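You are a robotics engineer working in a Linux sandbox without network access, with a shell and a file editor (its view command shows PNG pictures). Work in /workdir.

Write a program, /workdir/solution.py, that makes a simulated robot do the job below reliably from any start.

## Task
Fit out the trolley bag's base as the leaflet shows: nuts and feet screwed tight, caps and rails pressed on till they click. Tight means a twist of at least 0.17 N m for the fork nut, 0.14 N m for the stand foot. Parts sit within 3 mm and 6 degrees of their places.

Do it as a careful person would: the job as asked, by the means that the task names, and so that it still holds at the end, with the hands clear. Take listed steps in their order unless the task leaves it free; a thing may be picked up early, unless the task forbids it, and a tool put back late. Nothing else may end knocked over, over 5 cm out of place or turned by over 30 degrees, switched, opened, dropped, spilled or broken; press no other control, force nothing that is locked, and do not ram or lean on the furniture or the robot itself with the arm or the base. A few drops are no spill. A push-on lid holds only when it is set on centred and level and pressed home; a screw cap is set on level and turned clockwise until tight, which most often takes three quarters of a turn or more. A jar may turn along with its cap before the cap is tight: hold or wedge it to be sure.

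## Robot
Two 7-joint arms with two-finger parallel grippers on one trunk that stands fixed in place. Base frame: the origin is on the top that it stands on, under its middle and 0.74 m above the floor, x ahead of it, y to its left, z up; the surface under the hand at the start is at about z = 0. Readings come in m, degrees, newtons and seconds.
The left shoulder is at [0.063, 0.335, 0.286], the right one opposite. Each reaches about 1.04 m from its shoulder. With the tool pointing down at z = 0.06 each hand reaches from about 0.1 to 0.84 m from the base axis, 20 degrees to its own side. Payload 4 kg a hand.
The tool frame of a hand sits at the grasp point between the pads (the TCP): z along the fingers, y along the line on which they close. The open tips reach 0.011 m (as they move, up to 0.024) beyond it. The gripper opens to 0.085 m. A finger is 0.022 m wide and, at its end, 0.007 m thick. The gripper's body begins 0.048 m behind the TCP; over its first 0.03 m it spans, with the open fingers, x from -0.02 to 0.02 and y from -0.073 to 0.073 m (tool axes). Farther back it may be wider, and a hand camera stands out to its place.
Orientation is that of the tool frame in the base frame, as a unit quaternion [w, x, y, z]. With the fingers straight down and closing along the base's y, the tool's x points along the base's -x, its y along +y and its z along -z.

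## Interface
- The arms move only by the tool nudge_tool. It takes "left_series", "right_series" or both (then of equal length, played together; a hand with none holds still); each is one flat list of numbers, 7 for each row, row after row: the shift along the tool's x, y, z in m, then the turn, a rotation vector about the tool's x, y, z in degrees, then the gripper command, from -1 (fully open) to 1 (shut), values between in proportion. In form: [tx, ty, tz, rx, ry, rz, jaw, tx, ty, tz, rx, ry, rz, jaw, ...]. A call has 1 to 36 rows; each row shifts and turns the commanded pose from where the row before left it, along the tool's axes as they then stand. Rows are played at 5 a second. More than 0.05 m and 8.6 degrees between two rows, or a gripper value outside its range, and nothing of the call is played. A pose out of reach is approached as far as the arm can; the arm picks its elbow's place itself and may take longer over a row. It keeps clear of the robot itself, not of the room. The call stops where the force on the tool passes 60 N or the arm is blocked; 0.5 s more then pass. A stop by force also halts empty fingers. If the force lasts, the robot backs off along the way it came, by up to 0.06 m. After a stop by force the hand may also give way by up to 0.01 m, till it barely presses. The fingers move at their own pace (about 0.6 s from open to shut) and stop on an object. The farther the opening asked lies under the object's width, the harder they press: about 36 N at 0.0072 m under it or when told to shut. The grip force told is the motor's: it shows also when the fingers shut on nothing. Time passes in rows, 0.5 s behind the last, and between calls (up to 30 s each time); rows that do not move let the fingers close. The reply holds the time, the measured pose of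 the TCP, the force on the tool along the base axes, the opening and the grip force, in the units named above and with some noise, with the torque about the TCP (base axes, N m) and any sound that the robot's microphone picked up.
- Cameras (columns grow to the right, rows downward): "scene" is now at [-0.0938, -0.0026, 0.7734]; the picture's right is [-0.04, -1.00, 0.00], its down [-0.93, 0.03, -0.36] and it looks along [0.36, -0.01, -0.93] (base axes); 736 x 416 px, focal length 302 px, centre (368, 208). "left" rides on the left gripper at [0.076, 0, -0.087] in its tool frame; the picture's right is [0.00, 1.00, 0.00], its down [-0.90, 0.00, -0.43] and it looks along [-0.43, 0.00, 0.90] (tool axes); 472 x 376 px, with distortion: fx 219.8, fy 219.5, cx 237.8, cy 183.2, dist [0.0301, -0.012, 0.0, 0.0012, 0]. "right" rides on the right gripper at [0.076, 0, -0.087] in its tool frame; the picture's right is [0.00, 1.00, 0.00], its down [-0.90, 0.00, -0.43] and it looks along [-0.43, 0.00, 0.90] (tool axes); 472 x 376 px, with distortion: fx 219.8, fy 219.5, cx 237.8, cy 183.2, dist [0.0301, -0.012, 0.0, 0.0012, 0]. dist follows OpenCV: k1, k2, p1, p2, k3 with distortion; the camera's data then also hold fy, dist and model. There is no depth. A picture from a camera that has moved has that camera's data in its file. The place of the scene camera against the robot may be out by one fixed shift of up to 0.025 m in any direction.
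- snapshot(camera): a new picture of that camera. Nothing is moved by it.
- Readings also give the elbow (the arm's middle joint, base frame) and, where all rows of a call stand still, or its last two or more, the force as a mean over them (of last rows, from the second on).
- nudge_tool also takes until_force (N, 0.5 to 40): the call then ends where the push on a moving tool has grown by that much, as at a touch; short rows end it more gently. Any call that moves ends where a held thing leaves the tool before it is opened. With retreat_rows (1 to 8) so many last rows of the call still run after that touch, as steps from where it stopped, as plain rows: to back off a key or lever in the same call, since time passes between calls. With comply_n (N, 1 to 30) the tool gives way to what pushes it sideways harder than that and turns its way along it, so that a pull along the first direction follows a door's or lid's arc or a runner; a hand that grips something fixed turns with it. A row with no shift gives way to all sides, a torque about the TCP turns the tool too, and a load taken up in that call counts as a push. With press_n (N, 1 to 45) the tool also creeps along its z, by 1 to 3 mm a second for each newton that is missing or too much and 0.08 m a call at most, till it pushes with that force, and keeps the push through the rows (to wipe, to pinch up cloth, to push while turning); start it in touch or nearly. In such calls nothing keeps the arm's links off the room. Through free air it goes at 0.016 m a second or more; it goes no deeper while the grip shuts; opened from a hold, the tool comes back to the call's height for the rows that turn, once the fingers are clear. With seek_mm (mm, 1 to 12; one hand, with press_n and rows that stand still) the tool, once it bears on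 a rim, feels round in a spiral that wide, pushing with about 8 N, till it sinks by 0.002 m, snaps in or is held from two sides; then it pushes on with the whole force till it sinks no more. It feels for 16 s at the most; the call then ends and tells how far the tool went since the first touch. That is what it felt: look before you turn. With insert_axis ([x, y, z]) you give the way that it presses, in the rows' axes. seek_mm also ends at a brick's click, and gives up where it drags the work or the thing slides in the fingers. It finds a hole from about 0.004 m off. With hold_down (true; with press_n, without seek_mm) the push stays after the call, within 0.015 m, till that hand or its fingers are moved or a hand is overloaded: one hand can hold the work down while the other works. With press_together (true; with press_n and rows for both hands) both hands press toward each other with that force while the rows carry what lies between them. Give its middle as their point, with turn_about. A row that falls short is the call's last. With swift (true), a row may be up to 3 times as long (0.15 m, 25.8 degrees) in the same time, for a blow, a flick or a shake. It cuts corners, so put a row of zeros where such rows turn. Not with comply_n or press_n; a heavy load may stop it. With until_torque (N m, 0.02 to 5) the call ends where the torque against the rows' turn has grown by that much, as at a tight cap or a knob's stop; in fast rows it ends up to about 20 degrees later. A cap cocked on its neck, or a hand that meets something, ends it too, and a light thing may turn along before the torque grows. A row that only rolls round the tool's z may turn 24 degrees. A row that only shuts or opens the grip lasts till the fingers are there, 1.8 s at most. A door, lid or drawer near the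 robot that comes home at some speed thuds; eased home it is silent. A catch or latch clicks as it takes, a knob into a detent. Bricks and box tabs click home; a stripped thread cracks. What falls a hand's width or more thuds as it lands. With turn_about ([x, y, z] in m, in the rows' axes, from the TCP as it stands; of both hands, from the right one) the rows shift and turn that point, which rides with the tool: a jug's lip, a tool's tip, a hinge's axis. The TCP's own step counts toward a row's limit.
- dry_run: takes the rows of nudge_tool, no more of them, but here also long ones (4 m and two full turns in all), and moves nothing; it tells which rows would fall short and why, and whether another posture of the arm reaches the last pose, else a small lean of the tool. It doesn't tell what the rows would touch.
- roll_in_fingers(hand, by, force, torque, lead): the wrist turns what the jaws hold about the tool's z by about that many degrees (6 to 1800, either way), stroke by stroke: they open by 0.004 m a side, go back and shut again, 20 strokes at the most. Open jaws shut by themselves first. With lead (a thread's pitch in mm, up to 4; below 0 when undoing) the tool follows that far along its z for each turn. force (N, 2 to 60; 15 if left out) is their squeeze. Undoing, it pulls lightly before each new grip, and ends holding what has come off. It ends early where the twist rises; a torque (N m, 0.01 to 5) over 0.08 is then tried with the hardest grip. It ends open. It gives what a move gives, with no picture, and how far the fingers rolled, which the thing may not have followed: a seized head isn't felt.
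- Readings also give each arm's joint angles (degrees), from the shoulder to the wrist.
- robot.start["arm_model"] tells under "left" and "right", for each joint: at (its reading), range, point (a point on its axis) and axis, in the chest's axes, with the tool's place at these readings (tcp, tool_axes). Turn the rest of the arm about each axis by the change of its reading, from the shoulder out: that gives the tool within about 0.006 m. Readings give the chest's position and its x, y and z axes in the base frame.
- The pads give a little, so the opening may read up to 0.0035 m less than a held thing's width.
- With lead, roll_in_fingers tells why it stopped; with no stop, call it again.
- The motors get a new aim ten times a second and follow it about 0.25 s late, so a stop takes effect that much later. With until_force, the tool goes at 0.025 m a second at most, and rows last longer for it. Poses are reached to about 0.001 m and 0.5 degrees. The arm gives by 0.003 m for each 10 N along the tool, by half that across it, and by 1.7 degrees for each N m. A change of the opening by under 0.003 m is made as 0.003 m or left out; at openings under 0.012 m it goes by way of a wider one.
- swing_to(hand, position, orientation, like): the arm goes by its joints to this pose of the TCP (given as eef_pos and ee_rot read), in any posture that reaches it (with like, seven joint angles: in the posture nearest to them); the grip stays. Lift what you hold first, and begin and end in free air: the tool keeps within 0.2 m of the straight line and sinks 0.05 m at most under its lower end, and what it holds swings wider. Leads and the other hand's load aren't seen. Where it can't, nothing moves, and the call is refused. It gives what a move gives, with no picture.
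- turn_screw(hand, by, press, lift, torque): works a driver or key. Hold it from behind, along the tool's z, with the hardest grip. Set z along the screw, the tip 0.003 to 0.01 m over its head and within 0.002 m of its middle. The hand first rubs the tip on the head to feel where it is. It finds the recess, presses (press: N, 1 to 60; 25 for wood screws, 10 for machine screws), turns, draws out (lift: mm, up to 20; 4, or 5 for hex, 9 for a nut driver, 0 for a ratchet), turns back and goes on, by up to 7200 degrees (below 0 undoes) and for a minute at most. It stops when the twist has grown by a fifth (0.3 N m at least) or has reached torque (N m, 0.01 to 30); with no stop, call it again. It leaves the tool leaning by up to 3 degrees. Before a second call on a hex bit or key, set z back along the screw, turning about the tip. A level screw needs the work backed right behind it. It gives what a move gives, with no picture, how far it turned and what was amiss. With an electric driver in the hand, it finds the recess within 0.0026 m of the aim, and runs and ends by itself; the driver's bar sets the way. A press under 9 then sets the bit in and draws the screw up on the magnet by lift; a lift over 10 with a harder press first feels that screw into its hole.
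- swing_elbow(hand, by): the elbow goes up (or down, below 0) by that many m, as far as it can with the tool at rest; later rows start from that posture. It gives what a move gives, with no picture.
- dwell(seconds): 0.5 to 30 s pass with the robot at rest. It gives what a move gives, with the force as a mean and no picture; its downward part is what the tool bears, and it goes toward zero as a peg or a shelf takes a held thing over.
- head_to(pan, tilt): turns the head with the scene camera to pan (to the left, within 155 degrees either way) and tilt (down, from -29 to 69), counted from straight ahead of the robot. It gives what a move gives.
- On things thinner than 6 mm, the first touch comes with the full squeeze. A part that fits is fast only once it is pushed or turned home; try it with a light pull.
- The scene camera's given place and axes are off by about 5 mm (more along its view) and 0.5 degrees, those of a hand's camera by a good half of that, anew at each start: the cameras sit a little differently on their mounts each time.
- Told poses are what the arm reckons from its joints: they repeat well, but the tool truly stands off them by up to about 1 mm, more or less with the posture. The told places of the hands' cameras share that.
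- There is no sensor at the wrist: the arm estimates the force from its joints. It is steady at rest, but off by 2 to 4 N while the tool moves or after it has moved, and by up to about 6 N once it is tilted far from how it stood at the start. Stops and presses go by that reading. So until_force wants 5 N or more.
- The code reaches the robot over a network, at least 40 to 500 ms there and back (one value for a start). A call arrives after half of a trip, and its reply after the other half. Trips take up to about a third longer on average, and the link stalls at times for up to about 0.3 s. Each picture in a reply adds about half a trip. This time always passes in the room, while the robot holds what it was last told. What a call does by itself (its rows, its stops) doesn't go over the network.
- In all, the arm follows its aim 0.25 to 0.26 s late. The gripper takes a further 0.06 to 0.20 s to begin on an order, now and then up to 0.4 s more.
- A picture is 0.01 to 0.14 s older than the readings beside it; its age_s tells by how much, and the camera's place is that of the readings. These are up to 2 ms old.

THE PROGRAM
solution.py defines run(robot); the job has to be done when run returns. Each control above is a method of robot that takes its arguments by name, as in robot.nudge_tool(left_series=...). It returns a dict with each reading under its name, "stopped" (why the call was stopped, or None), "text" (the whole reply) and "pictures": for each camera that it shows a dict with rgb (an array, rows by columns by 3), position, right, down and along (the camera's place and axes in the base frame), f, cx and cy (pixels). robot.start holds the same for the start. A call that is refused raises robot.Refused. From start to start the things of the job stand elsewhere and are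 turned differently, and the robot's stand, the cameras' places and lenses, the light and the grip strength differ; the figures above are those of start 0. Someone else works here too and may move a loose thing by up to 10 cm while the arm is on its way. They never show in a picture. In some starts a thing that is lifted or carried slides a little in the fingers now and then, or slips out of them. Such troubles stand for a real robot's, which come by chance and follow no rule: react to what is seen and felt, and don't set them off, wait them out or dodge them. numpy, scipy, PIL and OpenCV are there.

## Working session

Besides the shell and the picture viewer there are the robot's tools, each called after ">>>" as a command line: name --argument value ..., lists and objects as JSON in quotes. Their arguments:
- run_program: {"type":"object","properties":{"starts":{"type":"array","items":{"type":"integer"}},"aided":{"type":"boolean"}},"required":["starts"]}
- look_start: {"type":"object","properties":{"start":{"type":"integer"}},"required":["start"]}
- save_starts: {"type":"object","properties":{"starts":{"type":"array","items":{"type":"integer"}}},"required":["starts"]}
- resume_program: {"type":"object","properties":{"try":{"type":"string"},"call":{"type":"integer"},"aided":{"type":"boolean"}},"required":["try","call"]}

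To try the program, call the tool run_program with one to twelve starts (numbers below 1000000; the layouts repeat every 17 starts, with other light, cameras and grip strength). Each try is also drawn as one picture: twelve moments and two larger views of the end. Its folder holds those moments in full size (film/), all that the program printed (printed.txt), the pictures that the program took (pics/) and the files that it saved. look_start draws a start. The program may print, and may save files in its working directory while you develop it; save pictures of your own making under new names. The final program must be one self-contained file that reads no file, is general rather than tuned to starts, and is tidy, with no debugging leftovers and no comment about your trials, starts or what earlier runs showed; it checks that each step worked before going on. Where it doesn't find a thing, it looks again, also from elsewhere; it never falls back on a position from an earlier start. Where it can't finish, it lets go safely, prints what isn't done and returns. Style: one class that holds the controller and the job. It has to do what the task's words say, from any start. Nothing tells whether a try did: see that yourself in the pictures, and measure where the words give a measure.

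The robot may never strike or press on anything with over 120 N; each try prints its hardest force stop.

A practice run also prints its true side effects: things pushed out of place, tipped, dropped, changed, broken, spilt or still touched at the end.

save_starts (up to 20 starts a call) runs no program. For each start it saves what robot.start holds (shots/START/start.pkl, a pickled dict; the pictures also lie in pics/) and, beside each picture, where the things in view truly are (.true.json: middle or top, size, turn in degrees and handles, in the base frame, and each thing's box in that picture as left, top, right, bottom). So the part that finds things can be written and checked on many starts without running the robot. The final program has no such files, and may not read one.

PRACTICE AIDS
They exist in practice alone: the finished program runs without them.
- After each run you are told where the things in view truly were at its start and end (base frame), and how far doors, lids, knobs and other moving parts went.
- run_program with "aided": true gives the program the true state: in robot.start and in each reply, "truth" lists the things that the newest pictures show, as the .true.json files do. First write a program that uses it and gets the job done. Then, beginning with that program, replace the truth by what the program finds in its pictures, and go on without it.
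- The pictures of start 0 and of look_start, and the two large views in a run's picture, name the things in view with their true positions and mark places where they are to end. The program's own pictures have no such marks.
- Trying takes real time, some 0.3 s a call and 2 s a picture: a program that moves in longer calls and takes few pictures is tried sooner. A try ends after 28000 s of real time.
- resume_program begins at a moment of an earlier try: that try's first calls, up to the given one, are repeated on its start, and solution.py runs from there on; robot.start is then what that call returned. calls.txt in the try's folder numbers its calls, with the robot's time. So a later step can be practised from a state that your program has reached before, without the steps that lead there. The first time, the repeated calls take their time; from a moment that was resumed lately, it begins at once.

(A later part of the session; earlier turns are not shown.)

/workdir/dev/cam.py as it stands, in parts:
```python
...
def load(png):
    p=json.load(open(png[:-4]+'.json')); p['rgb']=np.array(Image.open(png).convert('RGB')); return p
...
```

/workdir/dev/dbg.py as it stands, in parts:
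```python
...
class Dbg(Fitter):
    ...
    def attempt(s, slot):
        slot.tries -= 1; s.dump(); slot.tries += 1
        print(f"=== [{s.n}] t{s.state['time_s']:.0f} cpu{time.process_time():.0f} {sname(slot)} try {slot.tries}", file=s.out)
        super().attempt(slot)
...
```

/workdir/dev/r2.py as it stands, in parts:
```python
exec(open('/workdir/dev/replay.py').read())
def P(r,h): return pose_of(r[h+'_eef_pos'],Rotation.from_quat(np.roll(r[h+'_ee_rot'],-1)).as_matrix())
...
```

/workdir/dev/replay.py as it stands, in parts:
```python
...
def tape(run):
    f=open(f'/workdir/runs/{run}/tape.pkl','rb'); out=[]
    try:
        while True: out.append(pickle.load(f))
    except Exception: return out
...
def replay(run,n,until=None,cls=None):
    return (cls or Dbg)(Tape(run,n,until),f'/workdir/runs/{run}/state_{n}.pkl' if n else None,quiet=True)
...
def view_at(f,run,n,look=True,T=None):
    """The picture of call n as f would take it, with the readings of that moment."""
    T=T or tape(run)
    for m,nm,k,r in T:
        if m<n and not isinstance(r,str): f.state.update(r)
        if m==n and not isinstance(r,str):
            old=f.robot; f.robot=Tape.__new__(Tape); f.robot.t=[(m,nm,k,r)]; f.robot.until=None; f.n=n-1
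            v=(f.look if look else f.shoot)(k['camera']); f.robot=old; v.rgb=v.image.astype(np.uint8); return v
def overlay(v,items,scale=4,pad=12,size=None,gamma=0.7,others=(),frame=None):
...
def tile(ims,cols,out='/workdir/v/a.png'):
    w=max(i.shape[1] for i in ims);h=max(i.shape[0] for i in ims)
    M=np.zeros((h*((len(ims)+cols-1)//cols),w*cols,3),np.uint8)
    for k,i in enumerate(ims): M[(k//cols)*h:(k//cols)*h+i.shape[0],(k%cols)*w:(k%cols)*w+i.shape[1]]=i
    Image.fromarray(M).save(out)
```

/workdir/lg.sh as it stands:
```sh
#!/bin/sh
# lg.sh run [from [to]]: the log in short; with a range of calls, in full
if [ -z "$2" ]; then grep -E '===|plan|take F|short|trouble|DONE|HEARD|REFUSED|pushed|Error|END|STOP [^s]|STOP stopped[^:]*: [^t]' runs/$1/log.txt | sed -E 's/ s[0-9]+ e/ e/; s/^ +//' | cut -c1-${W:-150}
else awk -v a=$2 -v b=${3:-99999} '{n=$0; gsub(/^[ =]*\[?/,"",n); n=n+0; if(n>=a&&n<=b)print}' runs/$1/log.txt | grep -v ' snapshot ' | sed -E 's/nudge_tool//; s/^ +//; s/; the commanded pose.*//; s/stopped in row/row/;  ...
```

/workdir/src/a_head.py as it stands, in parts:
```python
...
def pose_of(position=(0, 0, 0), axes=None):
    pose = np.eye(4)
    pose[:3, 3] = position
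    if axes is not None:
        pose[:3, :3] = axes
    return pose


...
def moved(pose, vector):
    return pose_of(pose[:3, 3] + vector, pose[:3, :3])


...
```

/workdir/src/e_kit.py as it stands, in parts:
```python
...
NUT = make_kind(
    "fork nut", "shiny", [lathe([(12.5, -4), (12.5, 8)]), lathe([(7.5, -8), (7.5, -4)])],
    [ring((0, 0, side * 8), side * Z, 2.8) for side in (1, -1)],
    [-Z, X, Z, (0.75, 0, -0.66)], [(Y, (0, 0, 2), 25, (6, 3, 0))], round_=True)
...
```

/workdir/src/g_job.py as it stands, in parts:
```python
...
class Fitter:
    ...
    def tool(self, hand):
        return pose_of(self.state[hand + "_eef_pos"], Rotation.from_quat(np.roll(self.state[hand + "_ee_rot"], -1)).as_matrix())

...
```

```bash
cd /workdir && W=210 ./lg.sh 015_start1 108 148;  ./lg.sh 015_start7 201 225
```

```text
[108]   - axle pin[ 322 -366   25]z0.01 s324 e0.80 g1.5
[108]   - axle cap[ 267 -390   24]z-0.01 s231 e0.57 g1.5
[108]   - fork nut[ 224 -416   17]z1.00 s820 e0.79 g1.5
[108]   - handle cap[ 107 -432    7]z1.00 s453 e0.60 g1.7
[108]   + axle cap[ 267 -389   26]z0.01 s363 e0.59 g1.1 true-est [-0.4 -0.7  0.4] yaw0.0 tilt90
[108]   + fork nut[ 225 -417   18]z1.00 s2081 e0.82 g0.8 true-est [-0.7 -0.5 -0.7] yaw-34.0 tilt0
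[108]   + handle cap[ 107 -432    7]z1.00 s1134 e0.59 g1.0 true-est [172.3 579.2   8.9] yaw79.0 tilt0
[108]   + axle pin[ 322 -366   26]z0.02 s645 e0.66 g1.0 true-est [-0.9 -0.5  0.6] yaw0.0 tilt90
109 t377   l[ 223.8 -398.8   91.3] l15 y-177 w41.2 F[0 0 0]
110 t380  {'until_force': 6} l[ 224.4 -411.4   37.7] l15 y-177 w41.2 F[1 0 1]
111 t381   l[ 224.1 -411.4   37.1] l14 y-177 w41.2 F[0 1 1]
112 t382   l[ 225.2 -412.2   36.8] l14 y-178 w41.2 F[0 1 0]
113 t383   l[ 224.3 -413.1   38. ] l15 y-178 w24.9 F[-1  1  1]
114 t384   l[ 225.1 -412.4  152. ] l15 y-178 w24.9 F[-1  0 -1]
[114] take True
115 t387 swing_to  l[ 306.2 -290.8  151.9] l15 y-150 w24.9 F[ 0  0 -2] dq33 off1
[116]   held share 0.6875 108.4979
[116]   held [-0.6 -0.6  0. ] [-0.02 -0.01  0.01] true-est [-0.6 -0.2 -1.6] yaw-6.0 tilt0
117 t389   l[ 308.2 -291.    60.8] l15 y-150 w24.9 F[-1  0  0]
118 t390  {'until_force': 6} l[ 307.1 -291.5   38.2] l15 y-150 w24.9 F[0 2 2]
119 t391  {'until_force': 6} l[ 307.1 -291.8   38.2] l15 y-150 w24.9 F[0 1 5]
120 t393   l[ 307.1 -291.6   37.9] l15 y-150 w41.5 F[0 1 0]
121 t394   l[ 299.5 -278.6   87.1] l15 y-150 w41.5 F[-2  0 -1]
=== [121] t394 cpu29 fork nut R try 3
[121] plan left fork nut[ 310 -295   17]z1.00 s0 e1.00 ginf cost0.7 lean0 w25 open41 rest None
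122 t396   l[ 299.5 -279.1  149.2] l15 y-150 w41.5 F[0 0 1]
123 t397   l[ 299.7 -279.1  149.3] l15 y-150 w50.5 F[0 0 0]
124 t399 swing_to  l[ 334.5 -251.7  146.7] l0 y-120 w50.5 F[0 1 1] dq27 off1
126 t400   l[ 309.4 -294.3  146.2] l0 y-120 w50.5 F[ 0  1 -1]
127 t402   l[ 310.  -295.2   91.1] l0 y-120 w50.5 F[-1  1  2]
[128]   - wheel[ 456 -244   35]z0.01 s3311 e0.86 g1.6
[128]   - fork nut[ 309 -294   17]z1.00 s728 e0.69 ginf
[128]   + wheel[ 455 -244   37]z0.00 s11682 e0.80 g0.9 true-est [-0.5 -0.9 -0.1] yaw-3.0 tilt90
[128]   + fork nut[ 309 -294   18]z1.00 s1928 e0.75 g0.8 true-est [-0.5 -0.7 -1.3] yaw-6.0 tilt0
129 t404   l[ 311.2 -296.6   94.6] l2 y-119 w41.5 F[-1  1  0]
130 t407  {'until_force': 6} l[ 309.6 -294.4   37.5] l2 y-119 w41.5 F[-1  0  1]
131 t408   l[ 309.7 -295.3   38.6] l2 y-119 w41.5 F[-1  1 -1]
132 t409   l[ 309.9 -295.2   38.8] l2 y-119 w41.5 F[-1  0  0]
133 t411   l[ 310.2 -295.2   38.7] l2 y-120 w23.2 F[-2  0  0]
134 t412   l[ 309.2 -295.2  153.3] l2 y-120 w23.2 F[-1  0  0]
[134] take True
135 t415 swing_to  l[ 259.8 -222.8  153.5] l0 y-135 w23.2 F[-1  0 -1] dq34 off1
[136]   held share 0.9067 85.2574
[136]   held [-0.1  0.1  0.1] [-0.05  0.06  0.  ] true-est [-0.6  0.7 -0.9] yaw-22.0 tilt2
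[136]   pan [290.6 -78.6  37.1] [ 0.33 -0.13  0.27]
137 t416   l[ 297.4 -187.6  153.3] l1 y-135 w23.2 F[-2 -1 -2]
138 t418   l[ 297.6 -186.6   92.1] l0 y-135 w23.2 F[0 1 0]
[139]   held share 0.8043 87.8154
[139]   held [ 1.5 -0.2  0.8] [-0.02  0.86 -0.01] true-est [-1.8  1.3 -3.8] yaw-22.0 tilt2
[139]   pan [290.4 -78.9  37.3] [ 0.28 -0.23  0.28]
[139] aim [ 0.3  -0.19  0.07] None
140 t419   l[ 296.8 -187.2   91.7] l1 y-135 w23.2 F[ 0 -1  2]
141 t420   l[ 295.5 -187.3   91.6] l1 y-135 w23.2 F[ 1 -2  5]
142 t421  {'until_force': 6} l[ 296.6 -187.9   82.1] l1 y-135 w23.2 F[ 2 -2  0] STOP row 6: touch
[142] short 0.0110
143 t484 roll_in_fingers {'by': 1080, 'force': 15, 'torque': 0.25, 'lead': 1.0} l[ 295.6 -187.2   81.1] l1 y15 w35.1 F[ 0  0 -1] // fingers rolled: 930.0
144 t555 roll_in_fingers {'by': 1080, 'force': 15, 'torque': 0.25, 'lead': 1.0} l[ 296.4 -189.5   79.3] l2 y15 w35.1 F[-1 -1  0] // fingers rolled: 900.0
145 t594 roll_in_fingers {'by': 1080, 'force': 15, 'torque': 0.25, 'lead': 1.0} l[ 295.5 -187.6   79. ] l2 y71 w35.1 F[0 0 0] STOP the twist at the wrist rose to the torque asked for // fingers rolled: 336.0
146 t596   l[ 295.5 -187.6   79. ] l2 y71 w41.2 F[0 0 0]
147 t597   l[ 294.1 -188.8  134.6] l1 y71 w41.2 F[-1  0 -1]
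[148]   pan [290.7 -79.5  37.2] [ 0.03 -0.05 -0.04]
[148] confirm 0.0037 True
[148] NOT DONE fork nut R true-est [-0.7 -0.5  1. ] yaw-42.0 tilt0
=== [148] t597 cpu32 fork nut R try 4
[201]   pan [290.3  19.6  37. ] [-0.17  0.33 -0.1 ]
[201] confirm 0.0015 True
[201] DONE fork nut R true-est [-0.1  0.4  1. ] yaw58.0 tilt0
=== [201] t708 cpu36 wheel L try 1
[201] plan right wheel[455 185  35]z-0.02 s1921 e0.80 g0.9 cost2.8 lean1 w21 open37 rest None
202 t710   r[296.2 -90.  148. ] l1 y121 w40.7 F[1 0 0]
203 t711   r[296.2 -90.1 147.7] l1 y121 w49.9 F[ 1 -1  0]
204 t718 swing_to  r[454.4 132.5 183.6] l1 y-90 w49.9 F[0 0 0] dq114 off0
206 t720   r[454.3 184.  129.4] l1 y-90 w49.9 F[ 0 -1  2]
208 t722   r[454.6 184.5 130.3] l0 y-90 w36.8 F[1 0 1]
209 t725  {'until_force': 6} r[455.2 184.6  74.8] l0 y-90 w36.8 F[0 0 1]
210 t726   r[454.2 185.9  76.5] l0 y-90 w36.8 F[2 1 1]
211 t727   r[454.2 184.5  75.3] l0 y-90 w36.8 F[1 1 0]
212 t728   r[454.3 184.6  75.7] l0 y-90 w20.7 F[1 1 2]
213 t730   r[454.3 184.3 191. ] l0 y-90 w20.7 F[1 0 0]
[213] take True
214 t732 swing_to  r[351.9 177.4 193.1] l0 y-90 w20.7 F[3 0 1] dq21 off1
[215]   held share 0.7281 94.0244
[215]   held [ 0.1  0.3 -0.3] [ 0.13 -0.    0.08] true-est [ 0.7  1.  -0.2] yaw176.0 tilt90
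[215]   pan [289.8  19.6  36.9] [-0.2   0.03 -0.03]
216 t734   r[351.3 128.6 191.2] l0 y-90 w20.7 F[1 0 0]
217 t735   r[351.7 127.6 156.4] l1 y-90 w20.7 F[-1  0  2]
[218]   held share 0.7481 93.0542
[218]   held [-0.6  0.8 -0.4] [ 0.17  0.03 -0.01] true-est [0.8 0.6 0.3] yaw-152.0 tilt90
[218]   pan [289.9  19.8  37.3] [-0.22 -0.09 -0.04]
[218] aim [0.35 0.13 0.11] None
219 t736   r[352.1 129.5 153.2] l1 y-90 w20.7 F[-1 -1  1]
220 t737   r[352.7 128.4 154.2] l0 y-90 w20.7 F[0 1 0]
221 t741  {'until_force': 6} r[352.2 128.8 110.4] l0 y-90 w20.7 F[-2  0  1]
[221] short -0.0003
222 t742   r[352.1 129.1 108.8] l0 y-90 w36.8 F[-1  0  1]
223 t744   r[352.3 129.5 165.2] l0 y-90 w36.8 F[ 0  1 -1]
[224]   pan [289.6  19.7  37. ] [-0.28 -0.13 -0.13]
[224] confirm 0.0052 True
[224] NOT DONE wheel L true-est [ 0.2  1.5 -1. ] yaw0.0 tilt90
[224] Traceback (most recent call last):
[224] END cpu 37.5076
```

```bash
cd /workdir && cat > dev/r1.py <<'EOF'
exec(open('/workdir/dev/replay.py').read())
ims=[]
class D(Dbg):
    def sight_held(s,views):
        p=super().sight_held(views); v=views[-1]
        ims.append(overlay(v,[(s.held.kind.shape,v.tool@s.held.in_hand),(s.held.kind.shape,v.tool@p)],size=460,pad=25)); return p
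    def standoff(s,slot,pan,views):
        g=super().standoff(slot,pan,views); v=views[-1]
        ims.append(overlay(v,[(slot.kind.shape,pan@slot.pose),(slot.kind.shape,moved(pan@slot.pose,Z*g))],size=460,pad=25)); return g
    def log(s,*a): pass
    def note(s,*a): pass
for run,n,k in(('015_start1',121,3),('015_start7',201,4)):
    f=replay(run,n,cls=D); f.attempt(f.slots[k])
tile(ims,3)
EOF
python3 dev/r1.py
```

```text
=== [121] t394 cpu1 fork nut R try 2
=== [201] t708 cpu4 wheel L try 0
```

View /workdir/v/a.png

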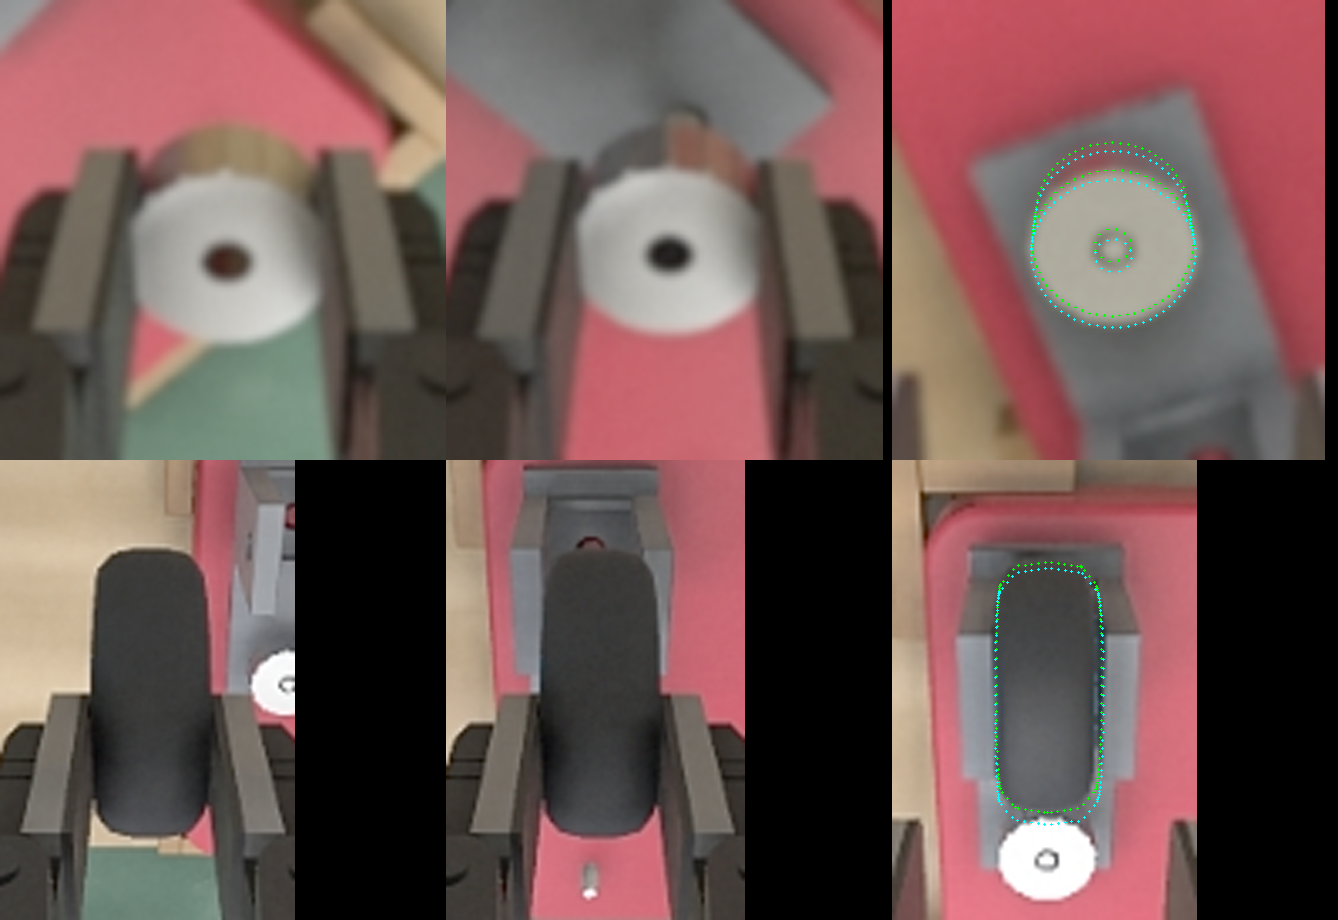

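```bash
cd /workdir && W=160 ./lg.sh 015_start7 137 165 | grep -v "^[0-9]* t.*   [lr]\[" ; cat > dev/r1.py <<'EOF'
exec(open('/workdir/dev/replay.py').read())
run='015_start7'; ims=[]
f=replay(run,137); f.log=f.note=lambda *a:None
c=np.array([.186,-.431,.008])
for n in [e[0] for e in tape(run) if e[1]=='snapshot' and 137<e[0]<165]:
    v=view_at(f,run,n); v.blind[:]=0; ims.append(overlay(v,[(NUT.shape,pose_of(c))],size=230,pad=14)); v.image=np.dstack([v.matter*255]*3); ims.append(overlay(v,[(NUT.shape,pose_of(c))],size=230,pad=14))
tile(ims,6)
EOF
python3 dev/r1.py
```

```text
[137]   pan [289.8  20.4  36.4] [-0.12  0.21  0.26]
[137] confirm 0.0023 True
[137] DONE fork nut L true-est [ 0.7 -0.5  1. ] yaw-149.0 tilt0
=== [137] t437 cpu24 fork nut R try 1
[137] plan left fork nut[ 181 -431    9]z-1.00 s505 e0.59 g1.2 cost12.2 lean30 w25 open41 rest [1. 0. 0.]
140 t446 swing_to  l[ 248.2 -379.6  148.5] l30 y165 w50.4 F[1 1 2] dq68 off2
[141]   - fork nut[ 181 -431    9]z-1.00 s505 e0.59 g1.2
[141]   + fork nut[ 183 -432   10]z0.96 s789 e0.94 g1.2 true-est [ 3.1  0.7 -2. ] yaw24.0 tilt0
[141] take False
=== [141] t446 cpu26 fork nut R try 2
[141] plan left fork nut[ 183 -432   10]z0.96 s789 e0.94 g1.2 cost4.7 lean14 w25 open41 rest [-0. -0. -1.]
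143 t453 swing_to  l[ 227.2 -367.4  153.2] l14 y-134 w50.4 F[-1 -2 -1] dq81 off0
[147]   - fork nut[ 184 -431   10]z0.96 s667 e0.77 g1.2
[147]   + fork nut[ 183 -431    9]z0.95 s1715 e0.74 g0.8 true-est [ 3.4  0.4 -1.5] yaw24.0 tilt0
[147] take False
=== [147] t456 cpu27 fork nut R try 3
[147] plan right fork nut[ 183 -431    9]z0.95 s1715 e0.74 g0.8 cost5.1 lean19 w25 open41 rest None
150 t465 swing_to  l[269.7 580.1 330.4] l0 y30 w50.4 F[ 2  0 -1] dq80 off6
151 t470 swing_to  r[ 219.1 -480.8  149.2] l19 y-97 w50.4 F[ 3 -1  1] dq83 off2
[152]   + fork nut[ 195 -253   21]z0.66 s347 e0.44 g1.5 true-est [  -8.6 -178.3  -12.7] yaw24.0 tilt0
[155]   - fork nut[ 183 -431    9]z0.95 s1715 e0.74 g0.8
[155]   + fork nut[ 185 -432    8]z1.00 s1477 e0.80 g0.8 true-est [ 0.6  0.9 -0.4] yaw24.0 tilt0
[155] take False
=== [155] t474 cpu30 fork nut R try 4
[155] plan right fork nut[ 185 -432    8]z1.00 s1477 e0.80 g0.8 cost5.2 lean15 w25 open41 rest [-0. -0. -1.]
158 t482 swing_to  r[ 244.8 -419.7  147.4] l15 y-134 w50.4 F[-2  0  2] dq17 off1
[159]   - axle pin[260  14  51]z0.49 s491 e0.52 g1.0
164 t491  {'until_force': 6} r[ 189.7 -436.3   30.8] l15 y-135 w41.6 F[2 0 2]
```

View /workdir/v/a.png

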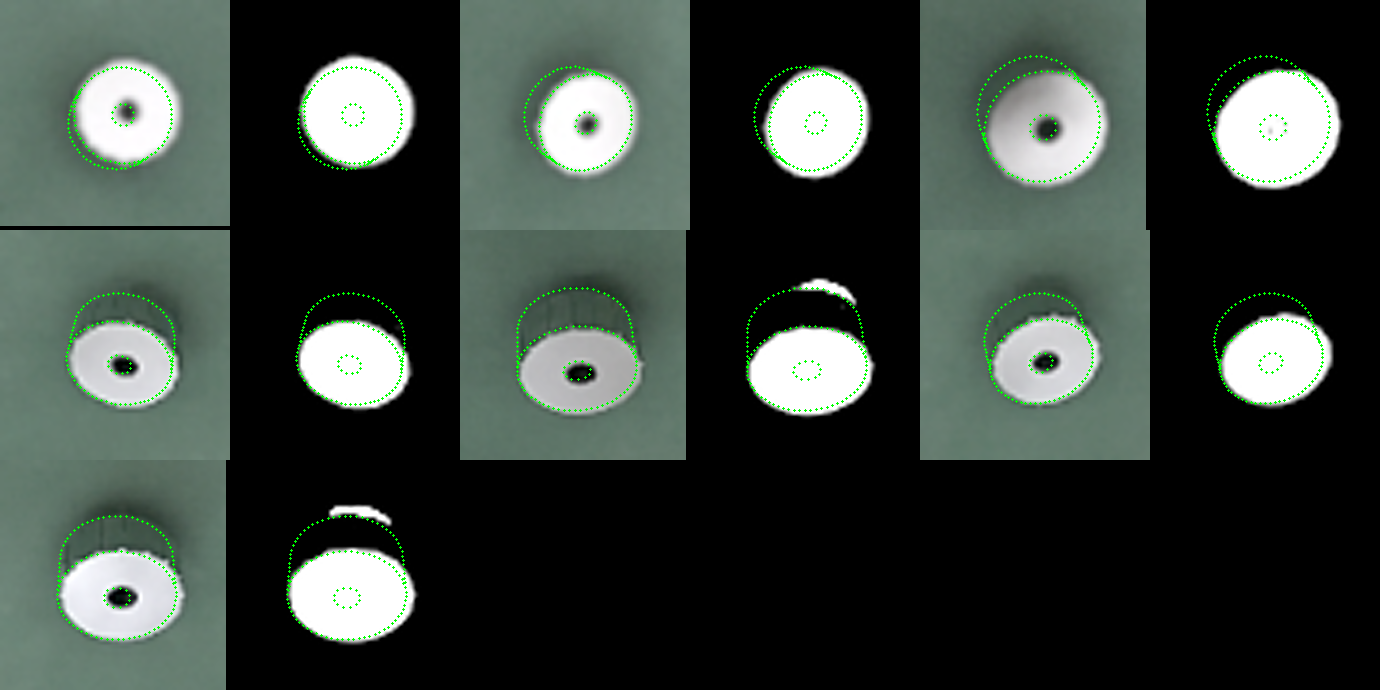

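```bash
cd /workdir && python3 - <<'EOF'
import pickle
f=open('runs/015_start1/tape.pkl','rb')
while True:
    e=pickle.load(f)
    if e[0] in(43,92,94): print(e[3]['text'][:1500].split('truth')[0],'\n---',e[3].keys() if e[0]==92 else '')
    if e[0]>94: break
EOF
```

```text
time_s: 112.7
left_eef_pos: [0.2702, 0.5799, 0.3299]
left_ee_rot: [0.0, 0.5, 0.866, 0.0]
left_force: [-0.1, 0.0, -0.6]
left_wrist_torque: [-0.02, -0.05, 0.0]
left_gripper_width: 0.0853
left_gripper_force: 0.0
left_joint angles: [-35.9, 2.3, 14.9, 100.0, -0.6, 77.7, -69.0]
left_elbow: [0.0721, 0.345, 0.706]
right_eef_pos: [0.3529, 0.0285, 0.0798]
right_ee_rot: [-0.007, -0.005, 1.0, 0.002]
right_force: [0.4, 1.2, 0.9]
right_wrist_torque: [-0.37, 0.16, -0.03]
right_gripper_width: 0.038
right_gripper_force: 40.8
right_joint angles: [48.3, 37.1, -2.7, 100.6, 1.2, 42.6, 129.3]
right_elbow: [0.233, -0.144, 0.622]
right joints allow a turn about the tool's z of: [360.0, -100.0]
chest position: [0.0, 0.0, 0.286]
chest axes: [[1.0, 0.0, 0.0], [0.0, 1.0, 0.0], [0.0, 0.0, 1.0]]
head pan, tilt: [-14.8, 63.2]
stopped in row 9 (right hand): the force on the tool changed by as much as was asked; the commanded pose now lies on the row's line, as far along as the tool got 
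--- 
time_s: 239.1
left_eef_pos: [0.2702, 0.5799, 0.3299]
left_ee_rot: [0.0, 0.5, 0.866, 0.0]
left_force: [0.0, -0.1, -0.4]
left_mean force: [0.01, -0.17, -0.45]
left_wrist_torque: [0.01, 0.0, 0.02]
left_gripper_width: 0.0853
left_gripper_force: 0.0
left_joint angles: [-35.9, 2.3, 15.0, 100.0, -0.6, 77.7, -69.0]
left_elbow: [0.0718, 0.345, 0.706]
right_eef_pos: [0.2962, 0.0283, 0.0752]
right_ee_rot: [0.008, -0.415, 0.91, 0.001]
right_force: [0.9, 0.8, 0.9]
right_mean force: [1.04, 0.9, 0.59]
right_wrist_torque: [-0.14, 0.05, -0.13]
right_gripper_width: 0.0371
right_gripper_force: 0.1
right_joint angles: [86.8, 40.1, 45.0, 110.1, -39.3, 45.4, -150.8]
right_elbow: [0.083, -0.0559, 0.6051]
chest position: [0.0, 0.0, 0.286]
chest axes: [[1.0, 0.0, 0.0], [0.0, 1.0, 0.0], [0.0, 0.0, 1.0]]
head pan, tilt: [-14.8, 63.2]
fingers rolled: 1030.0
strokes: 6 
--- dict_keys(['stopped', 'text', 'time_s', 'left_eef_pos', 'left_ee_rot', 'left_force', 'left_mean force', 'left_wrist_torque', 'left_gripper_width', 'left_gripper_force', 'left_joint angles', 'left_elbow', 'right_eef_pos', 'right_ee_rot', 'right_force', 'right_mean force', 'right_wrist_torque', 'right_gripper_width', 'right_gripper_force', 'right_joint angles', 'right_elbow', 'chest position', 'chest axes', 'head pan, tilt', 'fingers rolled', 'strokes', 'truth', 'pictures'])
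time_s: 345.9
left_eef_pos: [0.2702, 0.5799, 0.3299]
left_ee_rot: [0.0, 0.5, 0.866, 0.0]
left_force: [0.0, -0.1, -0.4]
left_mean force: [0.07, -0.03, -0.41]
left_wrist_torque: [0.03, 0.0, 0.02]
left_gripper_width: 0.0853
left_gripper_force: 0.0
left_joint angles: [-35.9, 2.3, 15.0, 100.0, -0.6, 77.7, -69.0]
left_elbow: [0.0718, 0.345, 0.706]
right_eef_pos: [0.2954, 0.0282, 0.0726]
right_ee_rot: [-0.005, 0.993, 0.12, 0.007]
right_force: [-0.3, 1.8, 0.7]
right_mean force: [-0.44, 1.82, 0.66]
right_wrist_torque: [-0.4, 0.09, -0.12]
right_gripper_width: 0.0351
right_gripper_force: 0.2
right_joint angles: [59.0, 34.0, 3.3, 109.4, -2.7, 35.7, -40.3]
right_elbow: [0.186, -0.1311, 0.6339]
chest position: [0.0, 0.0, 0.286]
chest axes: [[1.0, 0.0, 0.0], [0.0, 1.0, 0.0], [0.0, 0.0, 1.0]]
head pan, tilt: [-14.8, 63.2]
fingers rolled: 233.0
strokes: 4
stopped: the twist at the wrist rose to the torque asked for 
--- 
```

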